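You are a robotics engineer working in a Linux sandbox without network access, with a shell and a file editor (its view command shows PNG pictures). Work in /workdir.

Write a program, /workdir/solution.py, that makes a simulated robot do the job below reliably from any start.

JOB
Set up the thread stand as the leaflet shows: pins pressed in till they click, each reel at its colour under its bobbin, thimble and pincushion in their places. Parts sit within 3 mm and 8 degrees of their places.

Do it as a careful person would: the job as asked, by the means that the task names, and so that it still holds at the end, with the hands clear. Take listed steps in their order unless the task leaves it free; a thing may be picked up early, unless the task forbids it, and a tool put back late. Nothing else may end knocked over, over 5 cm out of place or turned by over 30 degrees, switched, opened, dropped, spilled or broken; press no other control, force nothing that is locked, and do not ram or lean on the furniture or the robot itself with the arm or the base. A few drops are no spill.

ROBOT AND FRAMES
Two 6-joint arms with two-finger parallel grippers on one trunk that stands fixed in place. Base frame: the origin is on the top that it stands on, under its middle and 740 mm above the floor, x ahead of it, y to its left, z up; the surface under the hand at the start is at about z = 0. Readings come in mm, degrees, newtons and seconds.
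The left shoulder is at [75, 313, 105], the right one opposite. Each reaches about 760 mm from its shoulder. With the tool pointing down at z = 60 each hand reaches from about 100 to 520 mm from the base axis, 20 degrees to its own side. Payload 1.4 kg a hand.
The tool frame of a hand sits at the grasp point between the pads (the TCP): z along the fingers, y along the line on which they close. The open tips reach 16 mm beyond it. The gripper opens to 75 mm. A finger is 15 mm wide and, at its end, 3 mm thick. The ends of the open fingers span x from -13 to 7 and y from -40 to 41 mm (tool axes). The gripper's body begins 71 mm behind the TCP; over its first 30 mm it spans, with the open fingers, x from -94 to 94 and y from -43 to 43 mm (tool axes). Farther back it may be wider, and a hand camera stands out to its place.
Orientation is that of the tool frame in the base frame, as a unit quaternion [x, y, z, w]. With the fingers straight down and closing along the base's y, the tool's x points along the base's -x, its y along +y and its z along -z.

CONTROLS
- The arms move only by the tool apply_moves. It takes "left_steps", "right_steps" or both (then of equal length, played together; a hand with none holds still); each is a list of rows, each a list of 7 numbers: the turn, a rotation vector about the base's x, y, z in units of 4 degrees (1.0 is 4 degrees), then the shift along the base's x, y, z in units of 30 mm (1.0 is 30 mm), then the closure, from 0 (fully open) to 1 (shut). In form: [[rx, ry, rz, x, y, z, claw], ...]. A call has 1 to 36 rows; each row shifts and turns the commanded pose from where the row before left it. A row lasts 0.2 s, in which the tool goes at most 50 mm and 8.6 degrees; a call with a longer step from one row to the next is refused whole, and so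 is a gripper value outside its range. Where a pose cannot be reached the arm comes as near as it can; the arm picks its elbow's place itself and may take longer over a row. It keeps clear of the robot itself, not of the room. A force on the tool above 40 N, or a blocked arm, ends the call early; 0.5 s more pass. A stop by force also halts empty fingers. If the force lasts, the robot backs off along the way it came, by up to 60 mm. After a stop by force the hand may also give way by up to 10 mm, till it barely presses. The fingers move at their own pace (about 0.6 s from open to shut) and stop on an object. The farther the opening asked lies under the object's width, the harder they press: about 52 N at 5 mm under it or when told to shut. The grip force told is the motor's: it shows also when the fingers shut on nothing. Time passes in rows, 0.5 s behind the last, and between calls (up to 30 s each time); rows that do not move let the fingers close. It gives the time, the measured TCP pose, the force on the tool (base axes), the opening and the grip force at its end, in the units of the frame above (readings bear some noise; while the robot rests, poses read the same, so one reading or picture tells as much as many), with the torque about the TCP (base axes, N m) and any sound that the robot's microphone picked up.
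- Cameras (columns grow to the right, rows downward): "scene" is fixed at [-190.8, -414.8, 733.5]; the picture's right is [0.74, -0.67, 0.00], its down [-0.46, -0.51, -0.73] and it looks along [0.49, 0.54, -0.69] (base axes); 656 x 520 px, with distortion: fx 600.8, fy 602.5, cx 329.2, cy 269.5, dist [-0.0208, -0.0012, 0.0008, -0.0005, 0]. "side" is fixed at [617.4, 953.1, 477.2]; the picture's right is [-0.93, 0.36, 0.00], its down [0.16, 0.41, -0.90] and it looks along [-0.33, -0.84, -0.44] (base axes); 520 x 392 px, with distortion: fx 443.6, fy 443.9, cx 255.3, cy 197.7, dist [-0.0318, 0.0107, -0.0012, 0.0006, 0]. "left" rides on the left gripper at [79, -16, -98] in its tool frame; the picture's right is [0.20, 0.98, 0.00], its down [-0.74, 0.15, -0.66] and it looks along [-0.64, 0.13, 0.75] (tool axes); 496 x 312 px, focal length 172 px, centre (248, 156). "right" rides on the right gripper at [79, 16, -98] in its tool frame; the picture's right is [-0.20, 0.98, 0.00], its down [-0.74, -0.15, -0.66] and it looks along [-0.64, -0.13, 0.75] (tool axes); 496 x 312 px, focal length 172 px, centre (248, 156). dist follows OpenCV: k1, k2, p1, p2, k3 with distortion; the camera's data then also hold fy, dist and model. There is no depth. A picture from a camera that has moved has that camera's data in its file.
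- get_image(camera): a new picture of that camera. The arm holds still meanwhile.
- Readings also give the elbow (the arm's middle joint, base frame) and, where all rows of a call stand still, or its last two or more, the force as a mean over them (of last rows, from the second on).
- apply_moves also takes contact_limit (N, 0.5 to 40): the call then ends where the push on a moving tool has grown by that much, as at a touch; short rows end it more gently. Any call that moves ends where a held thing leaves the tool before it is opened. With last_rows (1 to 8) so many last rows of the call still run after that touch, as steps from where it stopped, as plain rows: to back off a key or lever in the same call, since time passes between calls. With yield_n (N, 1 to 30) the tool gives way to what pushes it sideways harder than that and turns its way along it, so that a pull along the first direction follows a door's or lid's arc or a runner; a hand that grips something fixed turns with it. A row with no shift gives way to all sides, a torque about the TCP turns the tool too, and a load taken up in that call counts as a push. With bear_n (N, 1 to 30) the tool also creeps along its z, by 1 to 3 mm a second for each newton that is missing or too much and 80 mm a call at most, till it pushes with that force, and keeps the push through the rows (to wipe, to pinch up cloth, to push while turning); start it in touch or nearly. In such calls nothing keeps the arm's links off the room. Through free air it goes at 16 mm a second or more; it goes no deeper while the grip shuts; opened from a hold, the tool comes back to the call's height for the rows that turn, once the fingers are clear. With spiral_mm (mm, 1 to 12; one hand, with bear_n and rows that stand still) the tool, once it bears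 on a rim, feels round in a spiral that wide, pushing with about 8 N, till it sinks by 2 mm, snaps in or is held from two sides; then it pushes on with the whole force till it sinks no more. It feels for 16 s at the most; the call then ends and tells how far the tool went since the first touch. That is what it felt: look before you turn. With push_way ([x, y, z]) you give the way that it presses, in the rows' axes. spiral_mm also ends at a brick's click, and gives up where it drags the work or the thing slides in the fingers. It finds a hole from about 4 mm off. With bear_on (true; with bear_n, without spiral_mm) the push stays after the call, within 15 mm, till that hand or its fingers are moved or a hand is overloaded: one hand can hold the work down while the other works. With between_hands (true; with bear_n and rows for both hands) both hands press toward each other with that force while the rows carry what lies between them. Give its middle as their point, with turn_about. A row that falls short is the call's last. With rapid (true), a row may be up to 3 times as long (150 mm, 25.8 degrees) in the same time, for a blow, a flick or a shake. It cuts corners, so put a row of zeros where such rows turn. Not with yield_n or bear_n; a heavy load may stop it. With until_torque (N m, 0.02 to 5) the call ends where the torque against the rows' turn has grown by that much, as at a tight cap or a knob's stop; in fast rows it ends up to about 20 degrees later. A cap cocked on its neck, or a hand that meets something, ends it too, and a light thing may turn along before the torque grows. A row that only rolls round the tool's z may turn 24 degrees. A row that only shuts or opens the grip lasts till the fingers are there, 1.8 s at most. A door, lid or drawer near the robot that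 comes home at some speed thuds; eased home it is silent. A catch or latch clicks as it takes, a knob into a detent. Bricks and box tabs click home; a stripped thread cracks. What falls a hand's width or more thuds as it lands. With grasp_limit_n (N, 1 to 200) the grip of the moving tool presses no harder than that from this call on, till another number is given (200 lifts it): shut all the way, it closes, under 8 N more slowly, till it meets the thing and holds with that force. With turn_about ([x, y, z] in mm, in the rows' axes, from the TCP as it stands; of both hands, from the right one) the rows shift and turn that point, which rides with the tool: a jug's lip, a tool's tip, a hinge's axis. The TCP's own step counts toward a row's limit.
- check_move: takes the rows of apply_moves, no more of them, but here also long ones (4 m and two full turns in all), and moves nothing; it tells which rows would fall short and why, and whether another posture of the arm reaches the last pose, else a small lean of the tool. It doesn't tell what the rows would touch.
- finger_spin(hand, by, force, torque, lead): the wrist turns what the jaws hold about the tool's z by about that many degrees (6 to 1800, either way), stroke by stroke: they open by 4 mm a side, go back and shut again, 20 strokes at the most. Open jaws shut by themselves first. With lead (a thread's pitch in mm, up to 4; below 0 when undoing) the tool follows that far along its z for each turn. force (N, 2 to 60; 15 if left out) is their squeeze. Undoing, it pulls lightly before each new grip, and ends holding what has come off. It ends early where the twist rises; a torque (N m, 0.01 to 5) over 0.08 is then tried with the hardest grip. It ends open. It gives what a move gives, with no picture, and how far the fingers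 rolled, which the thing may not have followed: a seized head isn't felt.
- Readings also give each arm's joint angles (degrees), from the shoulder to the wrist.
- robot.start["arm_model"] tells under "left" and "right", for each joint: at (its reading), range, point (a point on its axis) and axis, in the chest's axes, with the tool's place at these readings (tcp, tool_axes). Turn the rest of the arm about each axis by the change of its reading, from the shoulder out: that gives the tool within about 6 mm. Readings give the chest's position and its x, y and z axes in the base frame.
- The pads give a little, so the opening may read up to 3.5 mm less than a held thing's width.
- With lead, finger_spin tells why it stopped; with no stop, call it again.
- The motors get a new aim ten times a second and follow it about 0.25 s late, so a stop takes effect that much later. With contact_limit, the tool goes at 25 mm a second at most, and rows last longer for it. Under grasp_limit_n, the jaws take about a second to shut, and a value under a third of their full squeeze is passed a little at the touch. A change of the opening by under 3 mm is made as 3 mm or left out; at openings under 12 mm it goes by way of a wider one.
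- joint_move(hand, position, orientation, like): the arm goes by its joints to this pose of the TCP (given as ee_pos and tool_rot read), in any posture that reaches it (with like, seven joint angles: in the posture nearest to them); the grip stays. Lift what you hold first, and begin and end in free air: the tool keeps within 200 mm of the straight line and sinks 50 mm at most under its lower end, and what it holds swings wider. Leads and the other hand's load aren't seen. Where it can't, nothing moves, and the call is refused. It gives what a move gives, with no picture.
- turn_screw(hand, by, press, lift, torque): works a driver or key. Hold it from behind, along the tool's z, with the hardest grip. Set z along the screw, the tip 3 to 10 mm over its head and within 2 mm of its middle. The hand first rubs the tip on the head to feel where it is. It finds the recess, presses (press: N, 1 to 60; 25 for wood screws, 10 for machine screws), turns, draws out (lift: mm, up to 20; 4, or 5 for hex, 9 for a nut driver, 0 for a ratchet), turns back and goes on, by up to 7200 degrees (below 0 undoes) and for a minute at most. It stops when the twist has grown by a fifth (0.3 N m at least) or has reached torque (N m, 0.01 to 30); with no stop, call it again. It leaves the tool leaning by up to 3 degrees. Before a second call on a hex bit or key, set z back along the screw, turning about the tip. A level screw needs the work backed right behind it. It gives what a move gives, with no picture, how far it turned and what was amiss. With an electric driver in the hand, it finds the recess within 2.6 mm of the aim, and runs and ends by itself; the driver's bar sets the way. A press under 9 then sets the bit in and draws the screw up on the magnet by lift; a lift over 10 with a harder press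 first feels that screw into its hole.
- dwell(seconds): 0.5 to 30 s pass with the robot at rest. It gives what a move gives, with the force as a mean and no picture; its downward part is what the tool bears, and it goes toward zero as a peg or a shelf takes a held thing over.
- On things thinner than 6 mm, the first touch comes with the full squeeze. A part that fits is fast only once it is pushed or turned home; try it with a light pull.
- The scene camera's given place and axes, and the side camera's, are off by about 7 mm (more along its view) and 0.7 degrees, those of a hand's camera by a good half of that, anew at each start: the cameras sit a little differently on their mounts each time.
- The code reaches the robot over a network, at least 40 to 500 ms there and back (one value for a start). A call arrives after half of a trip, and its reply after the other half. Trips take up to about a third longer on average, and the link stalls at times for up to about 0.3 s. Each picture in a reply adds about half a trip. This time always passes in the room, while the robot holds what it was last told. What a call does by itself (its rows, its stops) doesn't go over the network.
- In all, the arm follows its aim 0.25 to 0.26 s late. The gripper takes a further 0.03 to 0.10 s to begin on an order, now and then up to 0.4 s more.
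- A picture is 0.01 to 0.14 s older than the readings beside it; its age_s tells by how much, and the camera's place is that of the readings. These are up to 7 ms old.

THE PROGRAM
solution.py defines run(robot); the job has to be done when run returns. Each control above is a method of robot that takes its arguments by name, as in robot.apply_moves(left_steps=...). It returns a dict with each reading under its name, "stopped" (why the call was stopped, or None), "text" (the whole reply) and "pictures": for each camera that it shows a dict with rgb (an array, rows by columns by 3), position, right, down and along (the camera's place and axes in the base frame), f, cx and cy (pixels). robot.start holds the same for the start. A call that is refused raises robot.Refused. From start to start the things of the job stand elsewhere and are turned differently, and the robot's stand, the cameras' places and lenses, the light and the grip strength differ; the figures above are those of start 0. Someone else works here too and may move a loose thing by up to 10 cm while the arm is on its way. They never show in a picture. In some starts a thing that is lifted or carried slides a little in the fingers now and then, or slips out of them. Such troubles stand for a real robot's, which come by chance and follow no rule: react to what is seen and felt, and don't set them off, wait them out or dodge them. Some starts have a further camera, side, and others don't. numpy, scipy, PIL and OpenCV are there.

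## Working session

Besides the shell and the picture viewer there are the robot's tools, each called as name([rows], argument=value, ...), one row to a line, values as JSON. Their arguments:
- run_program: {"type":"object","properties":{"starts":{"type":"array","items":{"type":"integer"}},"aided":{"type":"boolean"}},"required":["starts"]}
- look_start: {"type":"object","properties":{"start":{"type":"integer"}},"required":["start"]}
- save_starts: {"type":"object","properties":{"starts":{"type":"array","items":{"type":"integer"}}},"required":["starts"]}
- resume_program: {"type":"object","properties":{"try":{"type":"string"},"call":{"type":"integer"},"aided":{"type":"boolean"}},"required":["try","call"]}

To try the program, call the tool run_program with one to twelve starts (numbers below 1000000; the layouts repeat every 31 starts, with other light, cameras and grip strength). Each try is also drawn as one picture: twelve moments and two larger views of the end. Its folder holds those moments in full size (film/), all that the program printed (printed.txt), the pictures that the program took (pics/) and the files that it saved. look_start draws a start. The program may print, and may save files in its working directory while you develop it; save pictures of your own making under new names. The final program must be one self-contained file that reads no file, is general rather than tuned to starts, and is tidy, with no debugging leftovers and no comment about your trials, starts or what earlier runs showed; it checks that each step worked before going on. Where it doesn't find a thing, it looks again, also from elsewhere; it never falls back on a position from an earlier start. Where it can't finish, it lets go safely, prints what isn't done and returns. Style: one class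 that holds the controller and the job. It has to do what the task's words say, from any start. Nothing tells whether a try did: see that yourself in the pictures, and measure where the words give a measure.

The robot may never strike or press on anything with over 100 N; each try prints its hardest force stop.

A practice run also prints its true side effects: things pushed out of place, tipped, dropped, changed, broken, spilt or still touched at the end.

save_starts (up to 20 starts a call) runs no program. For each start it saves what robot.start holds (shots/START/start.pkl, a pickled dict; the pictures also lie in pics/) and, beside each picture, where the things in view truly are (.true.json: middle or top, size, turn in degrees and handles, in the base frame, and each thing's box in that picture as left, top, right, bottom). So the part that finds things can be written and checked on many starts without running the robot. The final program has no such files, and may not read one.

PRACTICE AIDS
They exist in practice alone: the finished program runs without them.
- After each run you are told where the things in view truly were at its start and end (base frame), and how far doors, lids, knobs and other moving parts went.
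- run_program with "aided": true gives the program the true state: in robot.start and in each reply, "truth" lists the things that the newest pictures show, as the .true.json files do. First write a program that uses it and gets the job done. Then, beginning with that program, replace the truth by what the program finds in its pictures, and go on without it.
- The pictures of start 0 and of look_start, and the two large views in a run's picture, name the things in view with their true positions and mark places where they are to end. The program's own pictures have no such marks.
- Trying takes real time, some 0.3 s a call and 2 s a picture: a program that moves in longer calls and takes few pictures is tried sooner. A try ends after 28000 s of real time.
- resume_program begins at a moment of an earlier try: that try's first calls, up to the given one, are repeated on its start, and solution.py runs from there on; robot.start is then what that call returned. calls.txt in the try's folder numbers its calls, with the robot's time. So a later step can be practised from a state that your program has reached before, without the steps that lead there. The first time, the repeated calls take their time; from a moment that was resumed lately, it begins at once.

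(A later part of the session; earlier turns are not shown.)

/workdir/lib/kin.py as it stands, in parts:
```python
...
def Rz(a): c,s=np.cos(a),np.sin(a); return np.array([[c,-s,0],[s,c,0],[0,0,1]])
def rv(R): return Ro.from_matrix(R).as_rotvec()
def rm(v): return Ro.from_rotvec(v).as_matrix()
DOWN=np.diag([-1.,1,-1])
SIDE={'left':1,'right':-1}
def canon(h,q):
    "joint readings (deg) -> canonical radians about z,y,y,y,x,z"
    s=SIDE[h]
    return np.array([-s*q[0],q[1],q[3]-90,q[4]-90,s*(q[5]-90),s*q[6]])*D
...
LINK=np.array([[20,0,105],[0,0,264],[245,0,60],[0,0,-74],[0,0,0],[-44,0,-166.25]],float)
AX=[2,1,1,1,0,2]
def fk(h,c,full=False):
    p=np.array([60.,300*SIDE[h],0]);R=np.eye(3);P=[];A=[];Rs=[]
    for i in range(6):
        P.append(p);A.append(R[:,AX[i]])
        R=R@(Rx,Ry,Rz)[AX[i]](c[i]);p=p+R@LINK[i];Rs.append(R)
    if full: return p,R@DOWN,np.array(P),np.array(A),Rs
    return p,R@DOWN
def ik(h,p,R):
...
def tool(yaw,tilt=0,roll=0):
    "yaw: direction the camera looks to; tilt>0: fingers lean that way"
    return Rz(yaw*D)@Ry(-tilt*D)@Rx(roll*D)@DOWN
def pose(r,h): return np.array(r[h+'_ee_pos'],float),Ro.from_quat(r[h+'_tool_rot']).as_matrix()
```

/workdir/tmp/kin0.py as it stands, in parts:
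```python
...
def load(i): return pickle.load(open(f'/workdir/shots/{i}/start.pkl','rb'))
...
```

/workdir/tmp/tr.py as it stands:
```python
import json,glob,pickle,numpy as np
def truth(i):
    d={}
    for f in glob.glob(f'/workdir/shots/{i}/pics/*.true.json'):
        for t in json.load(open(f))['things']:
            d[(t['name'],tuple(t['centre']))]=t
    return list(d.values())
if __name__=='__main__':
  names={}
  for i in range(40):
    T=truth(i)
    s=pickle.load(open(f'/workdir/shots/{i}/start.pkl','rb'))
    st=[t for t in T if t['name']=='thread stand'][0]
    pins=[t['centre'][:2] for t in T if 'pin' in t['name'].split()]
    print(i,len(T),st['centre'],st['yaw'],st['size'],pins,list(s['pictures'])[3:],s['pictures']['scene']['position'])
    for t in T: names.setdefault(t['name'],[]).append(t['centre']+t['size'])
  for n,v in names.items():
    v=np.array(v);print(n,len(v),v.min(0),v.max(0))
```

View /workdir/tmp/a.png

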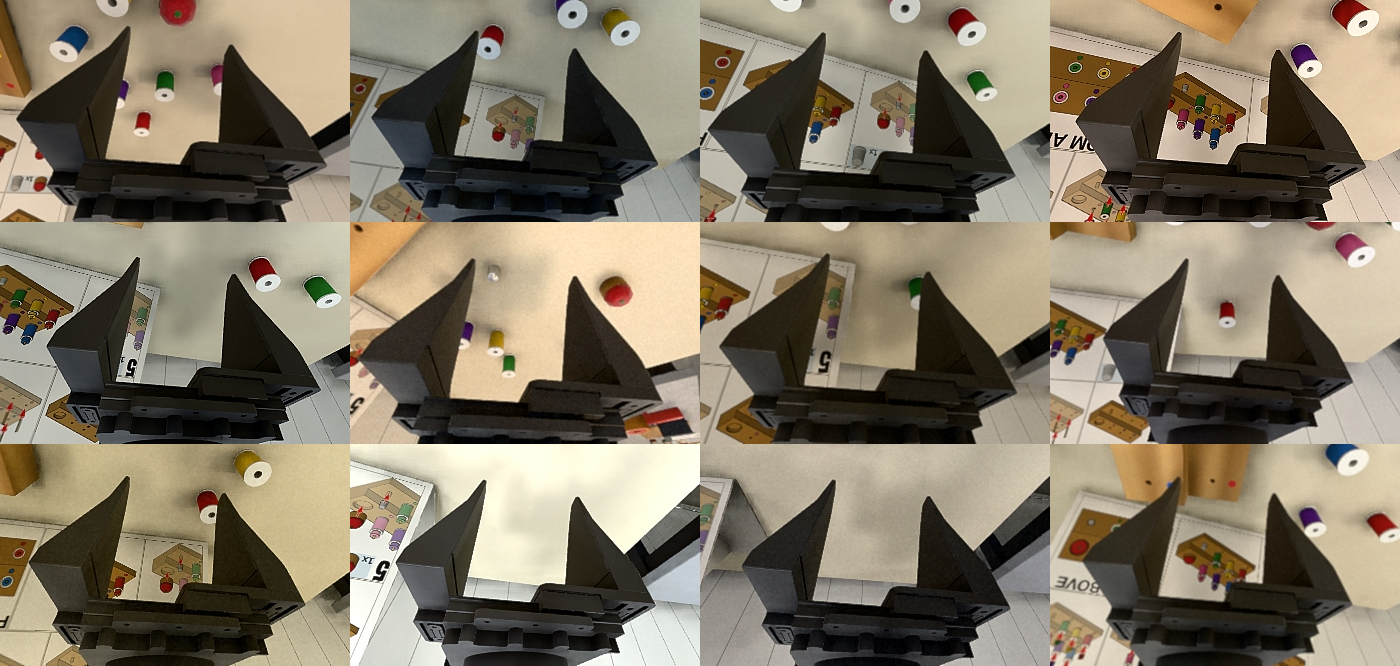

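run_program(starts=[6,16,4], aided=true)

```text
start 6: the program ran to its end; ended at 331 s after 274 calls; force stops 0; side effects: none; picture: runs/004_start6/film.png
truly, at the start (base frame, mm): thread stand middle [256.0, 7.0, 24.0], turned -93.0 degrees; red cotton reel middle [356.0, 315.0, 21.0], turned 41.0 degrees; red wound bobbin middle [304.0, -308.0, 6.0], turned -171.0 degrees; yellow cotton reel middle [247.0, 280.0, 21.0], turned -86.0 degrees; yellow wound bobbin middle [314.0, -261.0, 6.0], turned 154.0 degrees; green cotton reel middle [468.0, 372.0, 21.0], turned -57.0 degrees; green wound bobbin middle [97.0, -23.0, 6.0], turned -43.0 degrees; blue cotton reel middle [280.0, 218.0, 21.0], turned -112.0 degrees; blue wound bobbin middle [219.0, -248.0, 6.0], turned -34.0 degrees; purple cotton reel middle [378.0, 249.0, 21.0], turned -38.0 degrees; purple wound bobbin middle [136.0, -233.0, 6.0], turned -58.0 degrees; pink cotton reel middle [330.0, 389.0, 21.0], turned 24.0 degrees; pink wound bobbin middle [296.0, -179.0, 6.0], turned 41.0 degrees; steel thimble middle [60.0, 119.0, 11.0], turned 34.0 degrees; red pincushion middle [228.0, 335.0, 19.0], turned -87.0 degrees; brass reel pin middle [373.0, -233.0, 48.0], turned -66.0 degrees
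truly, at the end (base frame, mm): thread stand middle [256.0, 7.0, 24.0], turned -93.0 degrees; red cotton reel middle [356.0, 315.0, 21.0], turned 41.0 degrees; red wound bobbin middle [304.0, -308.0, 6.0], turned -171.0 degrees; yellow cotton reel middle [247.0, 280.0, 21.0], turned -86.0 degrees; yellow wound bobbin middle [314.0, -261.0, 6.0], turned 154.0 degrees; green cotton reel middle [468.0, 372.0, 21.0], turned -57.0 degrees; green wound bobbin middle [97.0, -23.0, 6.0], turned -43.0 degrees; blue cotton reel middle [280.0, 218.0, 21.0], turned -112.0 degrees; blue wound bobbin middle [219.0, -248.0, 6.0], turned -34.0 degrees; purple cotton reel middle [378.0, 249.0, 21.0], turned -38.0 degrees; purple wound bobbin middle [136.0, -233.0, 6.0], turned -58.0 degrees; pink cotton reel middle [330.0, 389.0, 21.0], turned 24.0 degrees; pink wound bobbin middle [296.0, -179.0, 6.0], turned 41.0 degrees; steel thimble middle [60.0, 119.0, 11.0], turned 34.0 degrees; red pincushion middle [228.0, 335.0, 19.0], turned -87.0 degrees; brass reel pin middle [373.0, -233.0, 48.0], turned -66.0 degrees
time_s: 1.0
left_ee_pos: [390.2, 294.6, 146.6]
left_tool_rot: [0.001, 1.0, -0.004, -0.016]
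left_ft_force: [-0.1, -0.7, -0.3]
left_moment: [0.01, 0.03, -0.03]
left_finger_gap: 75.0
left_grip_force: 0.0
left_joint angles: [0.7, 25.4, 0.0, 68.8, 87.6, 89.6, 0.6]
left_elbow: [193.0, 298.1, 344.0]
left hand out of reach, approached as far as the arm can: row 2 (row 2: joint 4 at its end (1 is at the shoulder); short by 4.0 mm and 0.0 degrees)
right_ee_pos: [398.4, -295.1, 119.4]
right_tool_rot: [0.002, 1.0, 0.003, -0.012]
right_ft_force: [0.3, 1.2, -0.5]
right_moment: [0.0, 0.0, 0.0]
right_finger_gap: 75.0
right_grip_force: 0.0
right_joint angles: [0.5, 26.2, 0.0, 73.8, 81.4, 89.6, 0.7]
right_elbow: [197.2, -299.1, 342.0]
left joints allow a turn about the tool's z of: [120.0, -120.0]
chest position: [0.2, 0.1, 105.1]
chest axes: [[1.0, 0.0, 0.0], [0.0, 1.0, 0.0], [0.0, 0.0, 1.0]]
time_s: 166.9
left_ee_pos: [392.1, 293.8, 141.6]
left_tool_rot: [0.0, 1.0, 0.001, -0.016]
left_ft_force: [-2.0, -0.6, -1.2]
left_moment: [-0.01, 0.01, -0.01]
left_finger_gap: 75.0
left_grip_force: 0.0
left_joint angles: [1.0, 25.6, 0.0, 69.6, 86.6, 90.1, 0.9]
left_elbow: [193.9, 298.2, 343.0]
right_ee_pos: [409.6, -295.7, 145.5]
right_tool_rot: [0.002, 1.0, 0.003, 0.017]
right_ft_force: [-2.5, 0.1, -1.7]
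right_moment: [-0.03, -0.11, 0.06]
right_finger_gap: 75.0
right_grip_force: 0.1
right_joint angles: [0.5, 26.4, 0.0, 67.0, 84.7, 89.6, 0.7]
right_elbow: [197.2, -299.1, 342.0]
right hand out of reach, approached as far as the arm can: row 2 (row 2: joint 4 at its end (1 is at the shoulder); short by 4.0 mm and 0.0 degrees)
right joints allow a turn about the tool's z of: [120.0, -120.0]
chest position: [0.2, 0.1, 105.1]
chest axes: [[1.0, 0.0, 0.0], [0.0, 1.0, 0.0], [0.0, 0.0, 1.0]]

start 16: the program ran to its end; ended at 304 s after 274 calls; force stops 0; side effects: none; picture: runs/004_start16/film.png
truly, at the start (base frame, mm): thread stand middle [315.0, -5.0, 24.0], turned 177.0 degrees; red cotton reel middle [330.0, 169.0, 21.0], turned -118.0 degrees; red wound bobbin middle [324.0, -263.0, 6.0], turned -163.0 degrees; yellow cotton reel middle [250.0, 287.0, 21.0], turned -115.0 degrees; yellow wound bobbin middle [233.0, -335.0, 6.0], turned 99.0 degrees; green cotton reel middle [484.0, 326.0, 21.0], turned 79.0 degrees; green wound bobbin middle [190.0, -318.0, 6.0], turned 33.0 degrees; blue cotton reel middle [252.0, 165.0, 21.0], turned 28.0 degrees; blue wound bobbin middle [340.0, -195.0, 6.0], turned 141.0 degrees; purple cotton reel middle [346.0, 292.0, 21.0], turned 118.0 degrees; purple wound bobbin middle [212.0, -173.0, 6.0], turned 45.0 degrees; pink cotton reel middle [125.0, 395.0, 21.0], turned -176.0 degrees; pink wound bobbin middle [163.0, -147.0, 6.0], turned -14.0 degrees; steel thimble middle [58.0, 123.0, 11.0], turned -122.0 degrees; red pincushion middle [160.0, 289.0, 19.0], turned -60.0 degrees; brass reel pin middle [404.0, -214.0, 48.0], turned -95.0 degrees
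truly, at the end (base frame, mm): thread stand middle [315.0, -5.0, 24.0], turned 177.0 degrees; red cotton reel middle [330.0, 169.0, 21.0], turned -118.0 degrees; red wound bobbin middle [324.0, -263.0, 6.0], turned -163.0 degrees; yellow cotton reel middle [250.0, 287.0, 21.0], turned -115.0 degrees; yellow wound bobbin middle [233.0, -335.0, 6.0], turned 99.0 degrees; green cotton reel middle [484.0, 326.0, 21.0], turned 79.0 degrees; green wound bobbin middle [190.0, -318.0, 6.0], turned 33.0 degrees; blue cotton reel middle [252.0, 165.0, 21.0], turned 28.0 degrees; blue wound bobbin middle [340.0, -195.0, 6.0], turned 141.0 degrees; purple cotton reel middle [346.0, 292.0, 21.0], turned 118.0 degrees; purple wound bobbin middle [212.0, -173.0, 6.0], turned 45.0 degrees; pink cotton reel middle [125.0, 395.0, 21.0], turned -176.0 degrees; pink wound bobbin middle [163.0, -147.0, 6.0], turned -14.0 degrees; steel thimble middle [58.0, 123.0, 11.0], turned -122.0 degrees; red pincushion middle [160.0, 289.0, 19.0], turned -60.0 degrees; brass reel pin middle [404.0, -214.0, 48.0], turned -95.0 degrees
time_s: 304.2
left_ee_pos: [401.1, 292.2, 149.8]
left_tool_rot: [-0.002, 1.0, -0.005, 0.0]
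left_ft_force: [-0.8, -0.4, 0.2]
left_moment: [0.03, -0.01, -0.02]
left_finger_gap: 75.0
left_grip_force: 0.0
left_joint angles: [0.9, 26.5, 0.0, 66.1, 87.4, 89.4, 1.1]
left_elbow: [197.9, 298.0, 341.0]
right_ee_pos: [394.3, -285.8, 148.3]
right_tool_rot: [0.017, 1.0, 0.005, -0.008]
right_ft_force: [-2.4, -0.2, -1.4]
right_moment: [0.02, -0.03, 0.01]
right_finger_gap: 75.0
right_grip_force: 0.0
right_joint angles: [1.6, 25.5, 0.0, 68.0, 87.3, 89.3, 3.6]
right_elbow: [193.9, -295.9, 343.2]
right hand out of reach, approached as far as the arm can: row 9 (row 9: joint 4 at its end (1 is at the shoulder); short by 12.0 mm and 2.0 degrees)
right joints allow a turn about the tool's z of: [120.0, -120.0]
chest position: [-0.0, -0.2, 104.8]
chest axes: [[1.0, 0.0, 0.0], [0.0, 1.0, 0.0], [0.0, 0.0, 1.0]]

start 4: the program ran to its end; ended at 187 s after 137 calls; force stops 0; side effects: none; picture: runs/004_start4/film.png
truly, at the start (base frame, mm): thread stand middle [264.0, 170.0, 24.0], turned 2.0 degrees; red cotton reel middle [432.0, 416.0, 21.0], turned 11.0 degrees; red wound bobbin middle [202.0, -212.0, 6.0], turned 147.0 degrees; yellow cotton reel middle [289.0, 460.0, 21.0], turned -161.0 degrees; yellow wound bobbin middle [380.0, -250.0, 6.0], turned 32.0 degrees; green cotton reel middle [440.0, 519.0, 21.0], turned -55.0 degrees; green wound bobbin middle [112.0, -141.0, 6.0], turned -46.0 degrees; blue cotton reel middle [316.0, 303.0, 21.0], turned -115.0 degrees; blue wound bobbin middle [330.0, -185.0, 6.0], turned -84.0 degrees; purple cotton reel middle [334.0, 360.0, 21.0], turned -84.0 degrees; purple wound bobbin middle [238.0, -34.0, 6.0], turned 64.0 degrees; pink cotton reel middle [193.0, 510.0, 21.0], turned 134.0 degrees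; pink wound bobbin middle [207.0, -123.0, 6.0], turned -77.0 degrees; steel thimble middle [262.0, 329.0, 11.0], turned -92.0 degrees; red pincushion middle [161.0, 406.0, 19.0], turned -98.0 degrees; brass reel pin middle [355.0, -27.0, 48.0], turned -82.0 degrees
truly, at the end (base frame, mm): thread stand middle [264.0, 170.0, 24.0], turned 2.0 degrees; red cotton reel middle [432.0, 416.0, 21.0], turned 11.0 degrees; red wound bobbin middle [202.0, -212.0, 6.0], turned 147.0 degrees; yellow cotton reel middle [289.0, 460.0, 21.0], turned -161.0 degrees; yellow wound bobbin middle [380.0, -250.0, 6.0], turned 32.0 degrees; green cotton reel middle [440.0, 519.0, 21.0], turned -55.0 degrees; green wound bobbin middle [112.0, -141.0, 6.0], turned -46.0 degrees; blue cotton reel middle [316.0, 303.0, 21.0], turned -115.0 degrees; blue wound bobbin middle [330.0, -185.0, 6.0], turned -84.0 degrees; purple cotton reel middle [334.0, 360.0, 21.0], turned -84.0 degrees; purple wound bobbin middle [238.0, -34.0, 6.0], turned 64.0 degrees; pink cotton reel middle [193.0, 510.0, 21.0], turned 134.0 degrees; pink wound bobbin middle [207.0, -123.0, 6.0], turned -77.0 degrees; steel thimble middle [262.0, 329.0, 11.0], turned -92.0 degrees; red pincushion middle [161.0, 406.0, 19.0], turned -98.0 degrees; brass reel pin middle [355.0, -27.0, 48.0], turned -82.0 degrees
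```

```bash
cd /workdir
cat > lib/cam.py <<'E'
import cv2, numpy as np
def camR(p): return np.stack([p['right'],p['down'],p['along']],1)
def proj(p,P,R=None,t=None):
    R=camR(p) if R is None else R; t=p['position'] if t is None else t
    d=(np.asarray(P,float)-t)@R; z=np.maximum(d[...,2],1e-3); x=d[...,0]/z; y=d[...,1]/z
    k=p.get('dist')
    if k is not None:
        r2=x*x+y*y; s=1+k[0]*r2+k[1]*r2*r2
        x,y=x*s+2*k[2]*x*y+k[3]*(r2+2*x*x),y*s+k[2]*(r2+2*y*y)+2*k[3]*x*y
    return np.stack([p['f']*x+p['cx'],p.get('fy',p['f'])*y+p['cy']],-1)
def show(name,ims,cols=3,s=1):
    ims=[cv2.resize(i,None,fx=s,fy=s,interpolation=cv2.INTER_CUBIC) if s!=1 else i for i in ims]
    ims=[np.dstack([i]*3) if i.ndim==2 else i for i in ims]
    H=max(i.shape[0] for i in ims);W=max(i.shape[1] for i in ims)
    ims=[np.pad(i,((0,H-i.shape[0]),(0,W-i.shape[1]),(0,0))) for i in ims]
    while len(ims)%cols: ims.append(ims[0]*0)
    cv2.imwrite('/workdir/tmp/'+name+'.png',np.vstack([np.hstack(ims[k:k+cols]) for k in range(0,len(ims),cols)])[...,::-1])
E
python3 - <<'E'
import sys;sys.path[:0]=['/workdir/lib','/workdir/tmp']
from kin import *
from cam import *
from tr import truth
ims=[]
for i in (2,15):
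  s=pickle.load(open(f'/workdir/shots/{i}/start.pkl','rb'))
  t=[t for t in truth(i) if t['name']=='thread stand'][0]
  for z in (48,24):
    v,u=np.mgrid[:360,:620]
    P=np.stack([(u-310)/2,(180-v)/2,0*u+z],-1)@Rz(t['yaw']*D).T+[*t['centre'][:2],0]
    uv=proj(s['pictures']['scene'],P).astype(np.float32)
    ims.append(cv2.remap(s['pictures']['scene']['rgb'],uv[...,0],uv[...,1],cv2.INTER_CUBIC))
show('a',ims,2)
E
```

```text
(no output)
```

View /workdir/tmp/a.png

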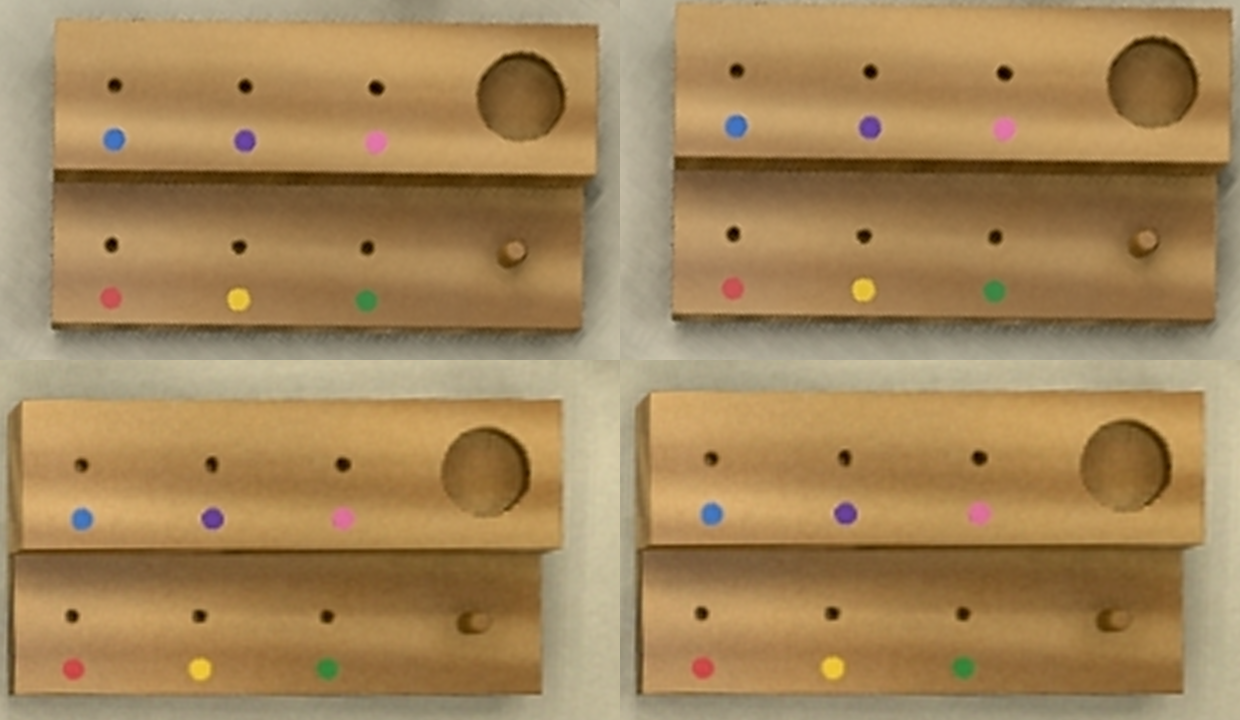

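```bash
cd /workdir; cat > tmp/ba1.py <<'E'
import sys;sys.path[:0]=['/workdir/lib','/workdir/tmp']
from kin import *
from cam import *
from scipy.optimize import least_squares
np.set_printoptions(precision=2,suppress=True,linewidth=160)
COL=['red','yellow','green','blue','purple','pink']
HOLE=np.array([[x,y,z] for y,z in((-33,24),(41,48)) for x in(-105,-40,25)],float)
DOT=HOLE-[0,27,0]
HUE=dict(red=(0,9),yellow=(44,6),green=(125,35),blue=(212,18),purple=(268,18),pink=(332,14))
def patch(p,R,t,P,half,s):
    v,u=np.mgrid[-half:half+s/2:s,-half:half+s/2:s]
    G=np.stack([u,v,0*u],-1)+P
    uv=proj(p,G,R,t).astype(np.float32)
    ok=(uv[...,0]>0)&(uv[...,0]<495)&(uv[...,1]>0)&(uv[...,1]<311)
    return cv2.remap(p['f32'],uv[...,0],uv[...,1],cv2.INTER_LINEAR),G,ok
def coarse(p,R,t):
    out={}
    for k,c in enumerate(COL):
        im,G,ok=patch(p,R,t,DOT[k],32,1)
        hsv=cv2.cvtColor(im/255,cv2.COLOR_RGB2HSV)
        m=(np.abs((hsv[...,0]-HUE[c][0]+180)%360-180)<HUE[c][1])&(hsv[...,1]>(.3 if c!='yellow' else .55))&(hsv[...,2]>.25)&ok
        n,l,st,ce=cv2.connectedComponentsWithStats(m.astype(np.uint8))
        b=[j for j in range(1,n) if 50<st[j,4]<160 and 8<=st[j,2]<=15 and 8<=st[j,3]<=15]
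        if len(b)==1: out[k]=proj(p,G[l==b[0]].mean(0),R,t)
    return out
def fine(p,R,t,P,rad,dark):
    for it in range(3):
        im,G,ok=patch(p,R,t,P,rad+5,.4)
        if not ok.all(): return None
        r=np.linalg.norm(G-P,axis=-1)
        ring=(r>rad+2.5)&(r<rad+5)
        A=np.c_[np.ones(ring.sum()),(G-P)[ring][:,:2]]
        co=np.linalg.lstsq(A,im[ring],rcond=None)[0]
        bg=co[0]+(G-P)[...,:2]@co[1:]
        if np.std(im[ring]-bg[ring])>10 or co[0][0]<60: return None
        fg=np.median(im[r<rad*.6],0)
        d=fg-bg
        if np.linalg.norm(fg-co[0])<30: return None
        a=((im-bg)*d).sum(-1)/(d*d).sum(-1)
        w=np.clip((a-.15)/(.55 if dark else .7),0,1)*(r<rad+2.5)
        P=(G*w[...,None]).sum((0,1))/w.sum()
    rr=np.sqrt(w.sum()*.16/np.pi)
    if abs(rr-rad)>1.2: return None
    return proj(p,P,R,t),rr
def pnp(p,R,t,X,uv,sp=10,sr=5):
    def f(x): return np.r_[(proj(p,X,rm(x[:3]*D)@R,t+x[3:])-uv).ravel()/.5,x[:3]/sr,x[3:]/sp]
    x=least_squares(f,np.zeros(6),loss='soft_l1').x
    return rm(x[:3]*D)@R,t+x[3:]
if __name__=='__main__':
  obs=[];rad=[[],[]]
  for run in sys.argv[1:]:
    L=pickle.load(open(f'/workdir/runs/{run}/log.pkl','rb'))
    T=[t for t in L['start']['truth'] if t['name']=='thread stand'][0]
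    Rs=Rz(T['yaw']*D);ts=np.array([*T['centre'][:2],0])
    for e in L['log']:
        p=dict(e['pic']);p['f32']=p['rgb'].astype(np.float32)
        R=Rs.T@camR(p);t=Rs.T@(p['position']-ts)
        U,_,V=np.linalg.svd(R);R=U@V
        c=coarse(p,R,t)
        if len(c)<3: continue
        R,t=pnp(p,R,t,DOT[list(c)],np.array(list(c.values())))
        for it in range(2):
            o={}
            for k,P in enumerate(np.r_[DOT,HOLE]):
                z=fine(p,R,t,P,5.5 if k<6 else 3,k>=6)
                if z: o[k]=z[0];rad[k//6].append(z[1])
            if len(o)<4: break
            R,t=pnp(p,R,t,np.r_[DOT,HOLE][list(o)],np.array(list(o.values())))
        if len(o)>=6: obs.append(dict(run=run,h=e['h'],o=o,R=R,t=t,Rs=Rs,ts=ts,r={k:v for k,v in e['r'].items() if k not in('truth','text')},cmd=e['cmd'],pic={k:v for k,v in e['pic'].items() if k!='rgb'}))
    print(run,len(L['log']),len(obs))
  print(np.mean(rad[0]),np.mean(rad[1]))
  pickle.dump(obs,open('/workdir/tmp/obs.pkl','wb'))
E
python3 tmp/ba1.py 004_start6 004_start16 004_start4
cat > tmp/ba2.py <<'E'
from ba1 import *
from scipy.sparse import lil_matrix
obs=pickle.load(open('/workdir/tmp/obs.pkl','rb'))
for run,h in sorted({(o['run'],o['h']) for o in obs}):
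    O=[o for o in obs if o['run']==run and o['h']==h and len(o['o'])>=8]
    def geo(g):
        H=np.array([[x,y,z] for y,z in((41-g[0],48-g[1]),(41,48)) for x in(-105,-40,25)],float)
        return np.r_[H-[0,g[2],-g[3]],H]
    def f(x):
        X=geo(x[:4]);p=dict(f=x[4],cx=x[5],cy=x[6],dist=[x[7],0,0,0])
        return np.concatenate([(proj(p,X[list(o['o'])],rm(y[:3]*D)@o['R'],o['t']+y[3:])-np.array(list(o['o'].values()))).ravel() for o,y in zip(O,x[8:].reshape(-1,6))])
    S=lil_matrix((sum(2*len(o['o']) for o in O),8+6*len(O)));k=0
    for i,o in enumerate(O):
        n=2*len(o['o']);S[k:k+n,:8]=1;S[k:k+n,8+6*i:14+6*i]=1;k+=n
    r=least_squares(f,np.r_[74,24,27,0,172.2,248,156,0,np.zeros(6*len(O))],jac_sparsity=S,loss='soft_l1',f_scale=.3,x_scale='jac',max_nfev=60)
    print(run,h,len(O),r.x[:7],r.x[7].round(4),np.sqrt(np.mean(r.fun**2)).round(3))
E
cd tmp; python3 ba2.py
```

```text
004_start6 90 38
004_start16 90 111
004_start4 45 136
5.3895416585978015 3.3295118252195435
004_start16 left 37 [ 73.74  24.52  26.81   0.63 172.9  247.62 155.52] 0.0023 0.103
004_start16 right 27 [ 74.07  24.1   26.87   0.78 171.79 247.62 155.48] -0.001 0.105
004_start4 left 17 [ 73.95  24.24  27.07   0.59 171.88 247.37 155.62] -0.0002 0.083
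004_start6 left 19 [ 73.8   24.26  26.89   0.43 173.9  246.87 156.99] -0.0011 0.101
004_start6 right 10 [ 73.83  24.28  26.94   0.26 172.17 247.69 155.68] 0.0009 0.088
```

```bash
cd /workdir/tmp; cat > ba3.py <<'E'
from ba1 import *
obs=pickle.load(open('/workdir/tmp/obs.pkl','rb'))
X=np.r_[DOT+[0,0,.5],HOLE]
CAMP={'left':np.array([78.5,-16.2,-97.7]),'right':np.array([78.5,16.2,-97.7])}
def camrot(h):
    s=SIDE[h];a=np.array([-.6428,s*.1328,.7545]);r=np.array([s*.2029,.9792,0]);a/=np.linalg.norm(a);r-=a*(r@a);r/=np.linalg.norm(r)
    return np.stack([r,np.cross(a,r),a],1)
P=dict(f=172.2,cx=247.5,cy=155.5)
def grav(h,c):
    p,R,Pj,A,Rs=fk(h,c,True)
    com=[(Pj[1]+Pj[2])/2,(Pj[2]+Pj[3])/2,Pj[3],Pj[4],Pj[5]+Rs[5]@[-10,0,-70]]
    m=[1.2,1.0,.4,.4,.7]
    tau=np.zeros(6)
    for i,(cc,mm) in enumerate(zip(com,m)):
        for j in range(i+2): tau[j]+=np.cross((cc-Pj[j])/1000,[0,0,-9.81*mm])@A[j]
    return tau
def motor(o):
    h=o['h'];c=canon(h,o['r'][h+'_joint angles']);return c
if __name__=='__main__':
 for run,h in sorted({(o['run'],o['h']) for o in obs}):
    O=[o for o in obs if o['run']==run and o['h']==h and len(o['o'])>=7]
    for o in O: o['c']=motor(o);o['g']=grav(h,o['c'])
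    def cam(x,o):
        p,R=fk(h,o['c']+(x[:6]+x[15:21]*o['g']+x[21:27]*np.tanh(o['g']/.1))*D)
        t=p+R@(CAMP[h]+x[6:9]);R=R@rm(x[9:12]*D)@camrot(h)
        Rs=Rz(x[14]*D)@o['Rs'];ts=o['ts']+[x[12],x[13],0]
        return Rs.T@R,Rs.T@(t-ts)
    for name,sg,sb in(('off',1e-3,1e-3),('grav',2,1e-3),('gb',2,1)):
        sig=np.r_[[2]*6,[3]*3,[.4]*3,.4,.4,.3,[sg]*6,[sb]*6]
        def f(x): return np.concatenate([(proj(P,X[list(o['o'])],*cam(x*sig,o))-np.array(list(o['o'].values()))).ravel() for o in O])
        r=least_squares(lambda x:np.r_[f(x),x*2],np.zeros(27))
        x=r.x*sig
        print(run,h,name,len(O),'rms',np.sqrt(np.mean(f(r.x)**2)).round(2),'off',x[:6],'cam',x[6:12],'g',x[15:21],'b',x[21:])
    E=[]
    for o in O:
        R,t=cam(x,o);R2,t2=pnp(P,R,t,X[list(o['o'])],np.array(list(o['o'].values())))
        p,Rt=fk(h,o['c'])
        Rw=o['Rs']@R2@camrot(h).T
        E.append(np.r_[rv(R2@R.T)/D,t2-t,rv(Rw@Rt.T)/D,o['Rs']@t2+o['ts']-Rw@(CAMP[h]+x[6:9])-p])
    E=np.array(E);print('  resid',E[:,:6].std(0),'raw mean',E[:,6:].mean(0),'sd',E[:,6:].std(0))
E
python3 ba3.py
```

```text
004_start16 left off 38 rms 0.96 off [ 0.66  0.47  0.3   1.14  0.37 -1.07] cam [ 3.93  2.91 -7.08  0.25  0.57 -0.09] g [ 0. -0.  0.  0. -0.  0.] b [ 0.  0.  0.  0. -0.  0.]
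004_start16 left grav 38 rms 0.92 off [ 0.73  2.22 -0.11  1.66  0.28 -1.09] cam [ 5.01  2.47 -6.08  0.13  0.3  -0.08] g [-0.   -0.14 -0.1   0.61 -0.52 -0.05] b [-0.  0.  0.  0. -0. -0.]
004_start16 left gb 38 rms 0.92 off [ 0.75  1.79 -0.04  1.57  0.25 -1.09] cam [ 5.08  2.48 -6.39  0.12  0.27 -0.08] g [-0.   -0.14 -0.1   0.25  0.41  0.01] b [-0.    0.45 -0.01  0.1  -0.14  0.02]
  resid [0.22 0.24 0.2  1.29 1.02 0.6 ] raw mean [ 2.32  1.12 -1.28  2.94  5.65 -6.09] sd [0.4  0.41 0.2  1.44 1.12 0.91]
004_start16 right off 28 rms 0.76 off [-1.37  0.54  0.56  0.02  3.18  2.8 ] cam [-4.32  1.38 -4.92 -0.09  0.34 -0.19] g [ 0. -0. -0.  0.  0.  0.] b [-0.  0.  0.  0.  0.  0.]
004_start16 right grav 28 rms 0.73 off [-1.32  0.57  2.37 -0.06  3.07  2.74] cam [-4.18  1.33 -3.23 -0.1   0.34 -0.18] g [ 0.   -0.03 -0.36  0.78  0.81  0.1 ] b [0. 0. 0. 0. 0. 0.]
004_start16 right gb 28 rms 0.72 off [-1.36  0.31  2.02 -0.13  3.12  2.74] cam [-4.24  1.39 -2.73 -0.08  0.37 -0.18] g [-0.   -0.02 -0.38  0.45 -0.7   0.05] b [0.   0.08 0.5  0.17 0.23 0.12]
  resid [0.16 0.13 0.19 0.76 0.7  0.86] raw mean [ 0.55  2.24  2.6  -0.35 -1.52 -5.63] sd [0.68 0.58 0.31 1.26 1.31 1.41]
004_start4 left off 21 rms 1.43 off [-1.04 -1.47  3.11 -4.71 -0.52  2.27] cam [ 1.33 -6.56 -7.81 -0.   -0.82  0.15] g [-0.  0. -0. -0.  0.  0.] b [ 0. -0.  0. -0.  0.  0.]
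004_start4 left grav 21 rms 1.06 off [-0.88 -5.28  3.01 -4.24 -0.73  1.99] cam [ 0.1  -5.84 -2.29  0.15 -0.39  0.14] g [0.   0.48 0.05 1.18 4.23 0.11] b [ 0. -0.  0. -0.  0.  0.]
004_start4 left gb 21 rms 1.04 off [-0.92 -4.37  2.51 -3.95 -0.7   2.01] cam [ 0.32 -5.73 -0.73  0.19 -0.36  0.14] g [ 0.    0.47 -0.03  1.51 -1.15  0.01] b [ 0.   -1.09  0.63 -0.02  0.83  0.02]
  resid [0.42 0.51 0.16 1.91 1.74 1.34] raw mean [-2.78 -3.35  1.67 -4.73 -7.52  1.61] sd [0.78 0.57 0.16 2.93 2.12 2.76]
004_start6 left off 25 rms 0.82 off [-0.94  0.73  0.3  -2.23 -0.42  1.33] cam [-2.63  0.26 -3.21 -0.08 -0.42 -0.05] g [ 0.  0. -0. -0.  0.  0.] b [-0.  0.  0. -0.  0.  0.]
004_start6 left grav 25 rms 0.61 off [-1.   -2.65  0.36 -2.68 -0.37  1.23] cam [-2.98 -0.13  0.61 -0.26 -0.2  -0.03] g [0.   0.26 0.18 0.25 2.82 0.21] b [ 0. -0.  0.  0.  0.  0.]
004_start6 left gb 25 rms 0.6 off [-1.01 -2.32 -0.02 -2.64 -0.36  1.25] cam [-2.99 -0.08  1.47 -0.24 -0.16 -0.03] g [-0.    0.27  0.26  0.09  0.41  0.07] b [-0.   -0.58 -0.    0.04  0.36  0.18]
  resid [0.22 0.25 0.18 0.94 0.88 0.84] raw mean [-1.99 -1.49  1.68 -4.37 -9.41  0.12] sd [0.3  0.4  0.19 1.39 1.11 1.58]
004_start6 right off 11 rms 1.59 off [-2.14  2.13 -0.93  2.75 -1.95  3.19] cam [ 3.05  0.76 -5.9   0.08  0.55 -0.14] g [-0. -0. -0.  0. -0. -0.] b [ 0.  0. -0.  0. -0. -0.]
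004_start6 right grav 11 rms 1.31 off [-1.91  5.28 -1.68  3.25 -2.41  2.9 ] cam [ 4.39 -0.83 -6.52 -0.45  0.36 -0.06] g [-0.   -0.28 -0.05  0.93 -2.15 -0.11] b [ 0.  0. -0.  0. -0. -0.]
004_start6 right gb 11 rms 1.24 off [-1.73  4.68 -0.43  3.89 -2.63  2.83] cam [ 4.6  -1.34 -5.89 -0.53  0.36 -0.04] g [-0.   -0.29 -0.44 -2.94 -0.81 -0.13] b [-0.    1.17 -0.11  0.77 -0.18 -0.31]
  resid [0.32 0.44 0.19 2.16 1.32 0.88] raw mean [ -5.75   0.28   2.54  14.77 -13.12  -9.26] sd [0.58 0.95 0.25 2.25 1.36 1.87]
```

```bash
cd /workdir/tmp; cat > ba4.py <<'E'
from ba3 import *
logs={r:pickle.load(open(f'/workdir/runs/{r}/log.pkl','rb'))['log'] for r in {o['run'] for o in obs}}
for o in obs:
    L=logs[o['run']];i=[k for k,e in enumerate(L) if e['r']['time_s']==o['r']['time_s']][0]
    o['c']=motor(o);o['g']=grav(o['h'],o['c'])
    o['dir']=np.tanh((o['c']-canon(o['h'],L[i-1]['r'][o['h']+'_joint angles']))/D/1.)
    o['err']=(ik(o['h'],*o['cmd'])-o['c'])/D
    o['ff']=np.r_[o['r'][o['h']+'_ft_force'],o['r'][o['h']+'_moment']]
E=np.array([o['err'] for o in obs]);Dr=np.array([o['dir'] for o in obs]);G=np.array([o['g'] for o in obs])
print('track err mean',E.mean(0),'sd',E.std(0),'x dir',(E*Dr).mean(0));print('grav',G.mean(0),G.std(0))
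def fk2(h,c,dl,da):
    p=np.array([60.,300*SIDE[h],0])+dl[0];R=np.eye(3)
    for i in range(6):
        R=R@rm(da[i]*D) if da[i].any() else R
        R=R@(Rx,Ry,Rz)[AX[i]](c[i]);p=p+R@(LINK[i]+dl[i+1])
    return p,R@DOWN
for run,h in sorted({(o['run'],o['h']) for o in obs}):
    O=[o for o in obs if o['run']==run and o['h']==h and len(o['o'])>=7]
    if len(O)<15: continue
    mc=np.mean([o['c'] for o in O],0)
    groups=dict(g=(6,2),dir=(6,1),gain=(6,1),link=(21,2),axis=(18,.5),err=(6,1),s2=(12,.5))
    for use in (['g'],['g','dir'],['g','gain'],['g','link'],['g','axis'],['g','err'],['g','dir','gain'],['g','dir','axis']):
        sig=np.r_[[2]*6,[3]*3,[.4]*3,.4,.4,.3,np.concatenate([[groups[u][1]]*groups[u][0] for u in use])]
        def split(x):
            d={k:np.zeros(v[0]) for k,v in groups.items()};k=15
            for u in use: d[u]=x[k:k+groups[u][0]];k+=groups[u][0]
            return d
        def cam(x,d,o):
            p,R=fk2(h,o['c']+(x[:6]+d['g']*o['g']+d['dir']*o['dir']+d['gain']*(o['c']-mc)+d['err']*o['err'])*D,d['link'].reshape(7,3),d['axis'].reshape(6,3))
            t=p+R@(CAMP[h]+x[6:9]);R=R@rm(x[9:12]*D)@camrot(h)
            Rs=Rz(x[14]*D)@o['Rs'];ts=o['ts']+[x[12],x[13],0]
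            return Rs.T@R,Rs.T@(t-ts)
        def f(x):
            x=x*sig;d=split(x)
            return np.concatenate([(proj(P,X[list(o['o'])],*cam(x,d,o))-np.array(list(o['o'].values()))).ravel() for o in O])
        r=least_squares(lambda x:np.r_[f(x),x*1],np.zeros(len(sig)),max_nfev=6)
        d=split(r.x*sig)
        print(run,h,use,'rms',np.sqrt(np.mean(f(r.x)**2)).round(2),*[d[u] for u in use if len(d[u])==6])
E
python3 ba4.py
```

```text
track err mean [-0.08 -0.   -0.45  0.4   0.03  0.04] sd [0.37 0.89 1.36 1.02 0.46 0.51] x dir [0.23 0.47 0.37 0.18 0.37 0.4 ]
grav [ 0.    7.5   5.    0.11 -0.   -0.  ] [0.   1.71 0.13 0.14 0.06 0.01]
004_start16 left ['g'] rms 0.84 [ 0.   -0.09 -0.26  0.68 -0.68 -0.02]
004_start16 left ['g', 'dir'] rms 0.42 [ 0.   -0.09 -0.07  0.52 -0.41 -0.45] [-0.2  -0.1  -0.04 -0.03 -0.1  -0.05]
004_start16 left ['g', 'gain'] rms 0.68 [ 0.    0.02  0.16  1.58  0.65 -1.94] [-1.62 -0.07  0.47  1.41 -0.34 -0.06]
004_start16 left ['g', 'link'] rms 0.69 [ 0.    0.03 -0.39  1.18  1.04 -0.23]
004_start16 left ['g', 'axis'] rms 0.8 [ 0.   -0.   -0.32  0.8  -0.6  -0.65]
004_start16 left ['g', 'err'] rms 0.61 [-0.   -0.08  0.01  0.57  0.24 -1.2 ] [-0.65 -0.11 -0.06 -0.05 -0.09 -0.59]
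004_start16 left ['g', 'dir', 'gain'] rms 0.36 [ 0.    0.05  0.1   1.14 -0.07 -1.19] [-0.17 -0.12 -0.05 -0.04 -0.07 -0.02] [-0.76 -0.23  0.56  1.02 -0.44 -0.01]
004_start16 left ['g', 'dir', 'axis'] rms 0.37 [ 0.   -0.05 -0.13  0.67 -0.37 -0.6 ] [-0.2  -0.1  -0.04 -0.03 -0.1  -0.03]
004_start16 right ['g'] rms 0.68 [-0.   -0.   -0.88  1.24  0.22 -0.2 ]
004_start16 right ['g', 'dir'] rms 0.42 [ 0.   -0.01 -0.47  0.95  0.65  0.32] [-0.15  0.01  0.01 -0.02 -0.04 -0.04]
004_start16 right ['g', 'gain'] rms 0.64 [ 0.   -0.1  -0.94  1.5   1.1  -0.72] [-0.67  0.88  0.32 -0.41 -0.52 -0.02]
004_start16 right ['g', 'link'] rms 0.62 [-0.    0.08 -0.65  1.25  1.19 -0.13]
004_start16 right ['g', 'axis'] rms 0.58 [-0.    0.01 -0.78  1.02  0.7   0.05]
004_start16 right ['g', 'err'] rms 0.51 [ 0.   -0.   -0.83  1.34  0.46  0.14] [-0.37 -0.09 -0.08 -0.17 -0.12 -0.01]
004_start16 right ['g', 'dir', 'gain'] rms 0.4 [-0.   -0.07 -0.47  1.06 -0.44  0.18] [-0.16  0.    0.   -0.02 -0.04 -0.03] [ 0.13  0.58  0.1  -0.42 -0.99 -0.05]
004_start16 right ['g', 'dir', 'axis'] rms 0.35 [ 0.    0.01 -0.43  0.76  0.38  0.61] [-0.15 -0.01 -0.02 -0.02 -0.03 -0.02]
004_start4 left ['g'] rms 0.82 [ 0.    0.39 -0.29  1.34  3.48  0.02]
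004_start4 left ['g', 'dir'] rms 0.8 [-0.    0.42 -0.12  1.06  2.79  0.52] [ 0.08  0.19  0.1   0.03 -0.07  0.04]
004_start4 left ['g', 'gain'] rms 0.64 [0.   0.51 0.21 0.62 0.93 1.67] [ 1.99  0.9   0.88 -0.17 -1.35  0.08]
004_start4 left ['g', 'link'] rms 0.4 [-0.    0.15  0.05  0.49  0.92 -0.51]
004_start4 left ['g', 'axis'] rms 0.75 [ 0.    0.3  -0.34  1.49  4.27  0.16]
004_start4 left ['g', 'err'] rms 0.8 [-0.    0.43 -0.1   1.    2.99  0.36] [-0.01  0.26  0.13  0.07 -0.17  0.04]
004_start4 left ['g', 'dir', 'gain'] rms 0.6 [0.   0.45 0.15 0.56 0.56 2.03] [-0.09  0.13  0.06  0.03 -0.08 -0.05] [ 2.33  0.94  0.68 -0.48 -1.07  0.03]
004_start4 left ['g', 'dir', 'axis'] rms 0.73 [ 0.    0.32 -0.19  1.3   3.56  0.59] [ 0.07  0.16  0.06  0.03 -0.07  0.01]
004_start6 left ['g'] rms 0.55 [-0.    0.28  0.03  0.42  2.78  0.48]
004_start6 left ['g', 'dir'] rms 0.43 [0.   0.23 0.21 0.31 2.24 0.22] [-0.1   0.01  0.    0.02 -0.07  0.03]
004_start6 left ['g', 'gain'] rms 0.53 [0.   0.16 0.02 0.1  3.91 0.7 ] [ 0.04  0.74 -0.07 -0.27  0.71  0.14]
004_start6 left ['g', 'link'] rms 0.5 [0.   0.27 0.22 0.2  2.33 0.4 ]
004_start6 left ['g', 'axis'] rms 0.5 [-0.    0.27  0.12  0.37  2.66  0.06]
004_start6 left ['g', 'err'] rms 0.49 [0.   0.27 0.22 0.15 2.38 0.27] [-0.17 -0.05 -0.02  0.03 -0.13  0.16]
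004_start6 left ['g', 'dir', 'gain'] rms 0.38 [0.   0.08 0.11 0.1  1.67 0.77] [-0.14  0.02  0.01  0.02 -0.06 -0.05] [ 0.79  0.4  -0.26 -0.37  0.18  0.05]
004_start6 left ['g', 'dir', 'axis'] rms 0.37 [ 0.    0.2   0.26  0.36  2.13 -0.  ] [-0.1   0.02  0.02  0.03 -0.08 -0.01]
```

```bash
cd /workdir
cat > tmp/e2.py <<'E'
def run(robot):
    log=[];pics=[]
    h='left'
    cp,cR=pose(robot.start,h)
    def go(p,R,g=0,still=0,tag=''):
        nonlocal cp,cR
        w=rv(R@cR.T);d=p-cp
        n=int(max(1,np.ceil(np.linalg.norm(d)/25),np.ceil(np.linalg.norm(w)/D/6)))
        r=robot.apply_moves(**{h+'_steps':[list(w/D/4/n)+list(d/30/n)+[g]]*n+[[0]*6+[g]]*still})
        cp,cR=p.copy(),R.copy()
        if r['stopped'] or 'reach' in r['text']: print(tag,'short')
        log.append(dict(tag=tag,cmd=ik(h,p,R),q=canon(h,r[h+'_joint angles']),qp=ik(h,*pose(r,h)),f=r[h+'_ft_force'],t=r['time_s']))
        return r
    go(np.array([cp[0],cp[1],130]),cR)
    r=robot.joint_move(hand=h,position=[330,330,120],orientation=[0,1,0,0]);cp,cR=np.array([330.,330,120]),DOWN
    go(cp,cR,tag='jm');go(cp,cR,tag='jm');go(cp,cR,still=10,tag='jm')
    c0=ik(h,cp,cR)
    for j in range(6):
        for a in [.2,.4,.6,.8,1.,1.5,2,1.8,1.6,1.4,1.2,1,.8,.5,0,3,3,0,0]:
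            c=c0.copy();c[j]+=a*D
            go(*fk(h,c),tag=f'j{j}')
    for h in ('left','right'):
        if h=='right': cp,cR=pose(robot.start,h)
        s=SIDE[h]
        go(np.array([300,s*400.,135]),tool(s*20))
        go(np.array([150,s*520.,135]),tool(s*70))
        for g in (0,.2,.4,.6,.8,.93,1,0):
            r=go(cp,cR,g,3)
            pics.append(dict(h=h,gap=r[h+'_finger_gap'],g=g,pic=robot.get_image(camera=h)['pictures'][h]))
    pickle.dump(dict(log=log,pics=pics),open('log.pkl','wb'))
E
cat lib/kin.py tmp/e2.py > solution.py
```

```text
(no output)
```

run_program(starts=[6])

```text
start 6: the program ran to its end; ended at 134 s after 155 calls; force stops 0; side effects: none; picture: runs/005_start6/film.png
truly, at the start (base frame, mm): thread stand middle [256.0, 7.0, 24.0], turned -93.0 degrees; red cotton reel middle [356.0, 315.0, 21.0], turned 41.0 degrees; red wound bobbin middle [304.0, -308.0, 6.0], turned -171.0 degrees; yellow cotton reel middle [247.0, 280.0, 21.0], turned -86.0 degrees; yellow wound bobbin middle [314.0, -261.0, 6.0], turned 154.0 degrees; green cotton reel middle [468.0, 372.0, 21.0], turned -57.0 degrees; green wound bobbin middle [97.0, -23.0, 6.0], turned -43.0 degrees; blue cotton reel middle [280.0, 218.0, 21.0], turned -112.0 degrees; blue wound bobbin middle [219.0, -248.0, 6.0], turned -34.0 degrees; purple cotton reel middle [378.0, 249.0, 21.0], turned -38.0 degrees; purple wound bobbin middle [136.0, -233.0, 6.0], turned -58.0 degrees; pink cotton reel middle [330.0, 389.0, 21.0], turned 24.0 degrees; pink wound bobbin middle [296.0, -179.0, 6.0], turned 41.0 degrees; steel thimble middle [60.0, 119.0, 11.0], turned 34.0 degrees; red pincushion middle [228.0, 335.0, 19.0], turned -87.0 degrees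; brass reel pin middle [373.0, -233.0, 48.0], turned -66.0 degrees
truly, at the end (base frame, mm): thread stand middle [256.0, 7.0, 24.0], turned -93.0 degrees; red cotton reel middle [356.0, 315.0, 21.0], turned 41.0 degrees; red wound bobbin middle [304.0, -308.0, 6.0], turned -171.0 degrees; yellow cotton reel middle [247.0, 280.0, 21.0], turned -86.0 degrees; yellow wound bobbin middle [314.0, -261.0, 6.0], turned 154.0 degrees; green cotton reel middle [468.0, 372.0, 21.0], turned -57.0 degrees; green wound bobbin middle [97.0, -23.0, 6.0], turned -43.0 degrees; blue cotton reel middle [280.0, 218.0, 21.0], turned -112.0 degrees; blue wound bobbin middle [219.0, -248.0, 6.0], turned -34.0 degrees; purple cotton reel middle [378.0, 249.0, 21.0], turned -38.0 degrees; purple wound bobbin middle [136.0, -233.0, 6.0], turned -58.0 degrees; pink cotton reel middle [330.0, 389.0, 21.0], turned 24.0 degrees; pink wound bobbin middle [296.0, -179.0, 6.0], turned 41.0 degrees; steel thimble middle [60.0, 119.0, 11.0], turned 34.0 degrees; red pincushion middle [228.0, 335.0, 19.0], turned -87.0 degrees; brass reel pin middle [373.0, -233.0, 48.0], turned -66.0 degrees
```

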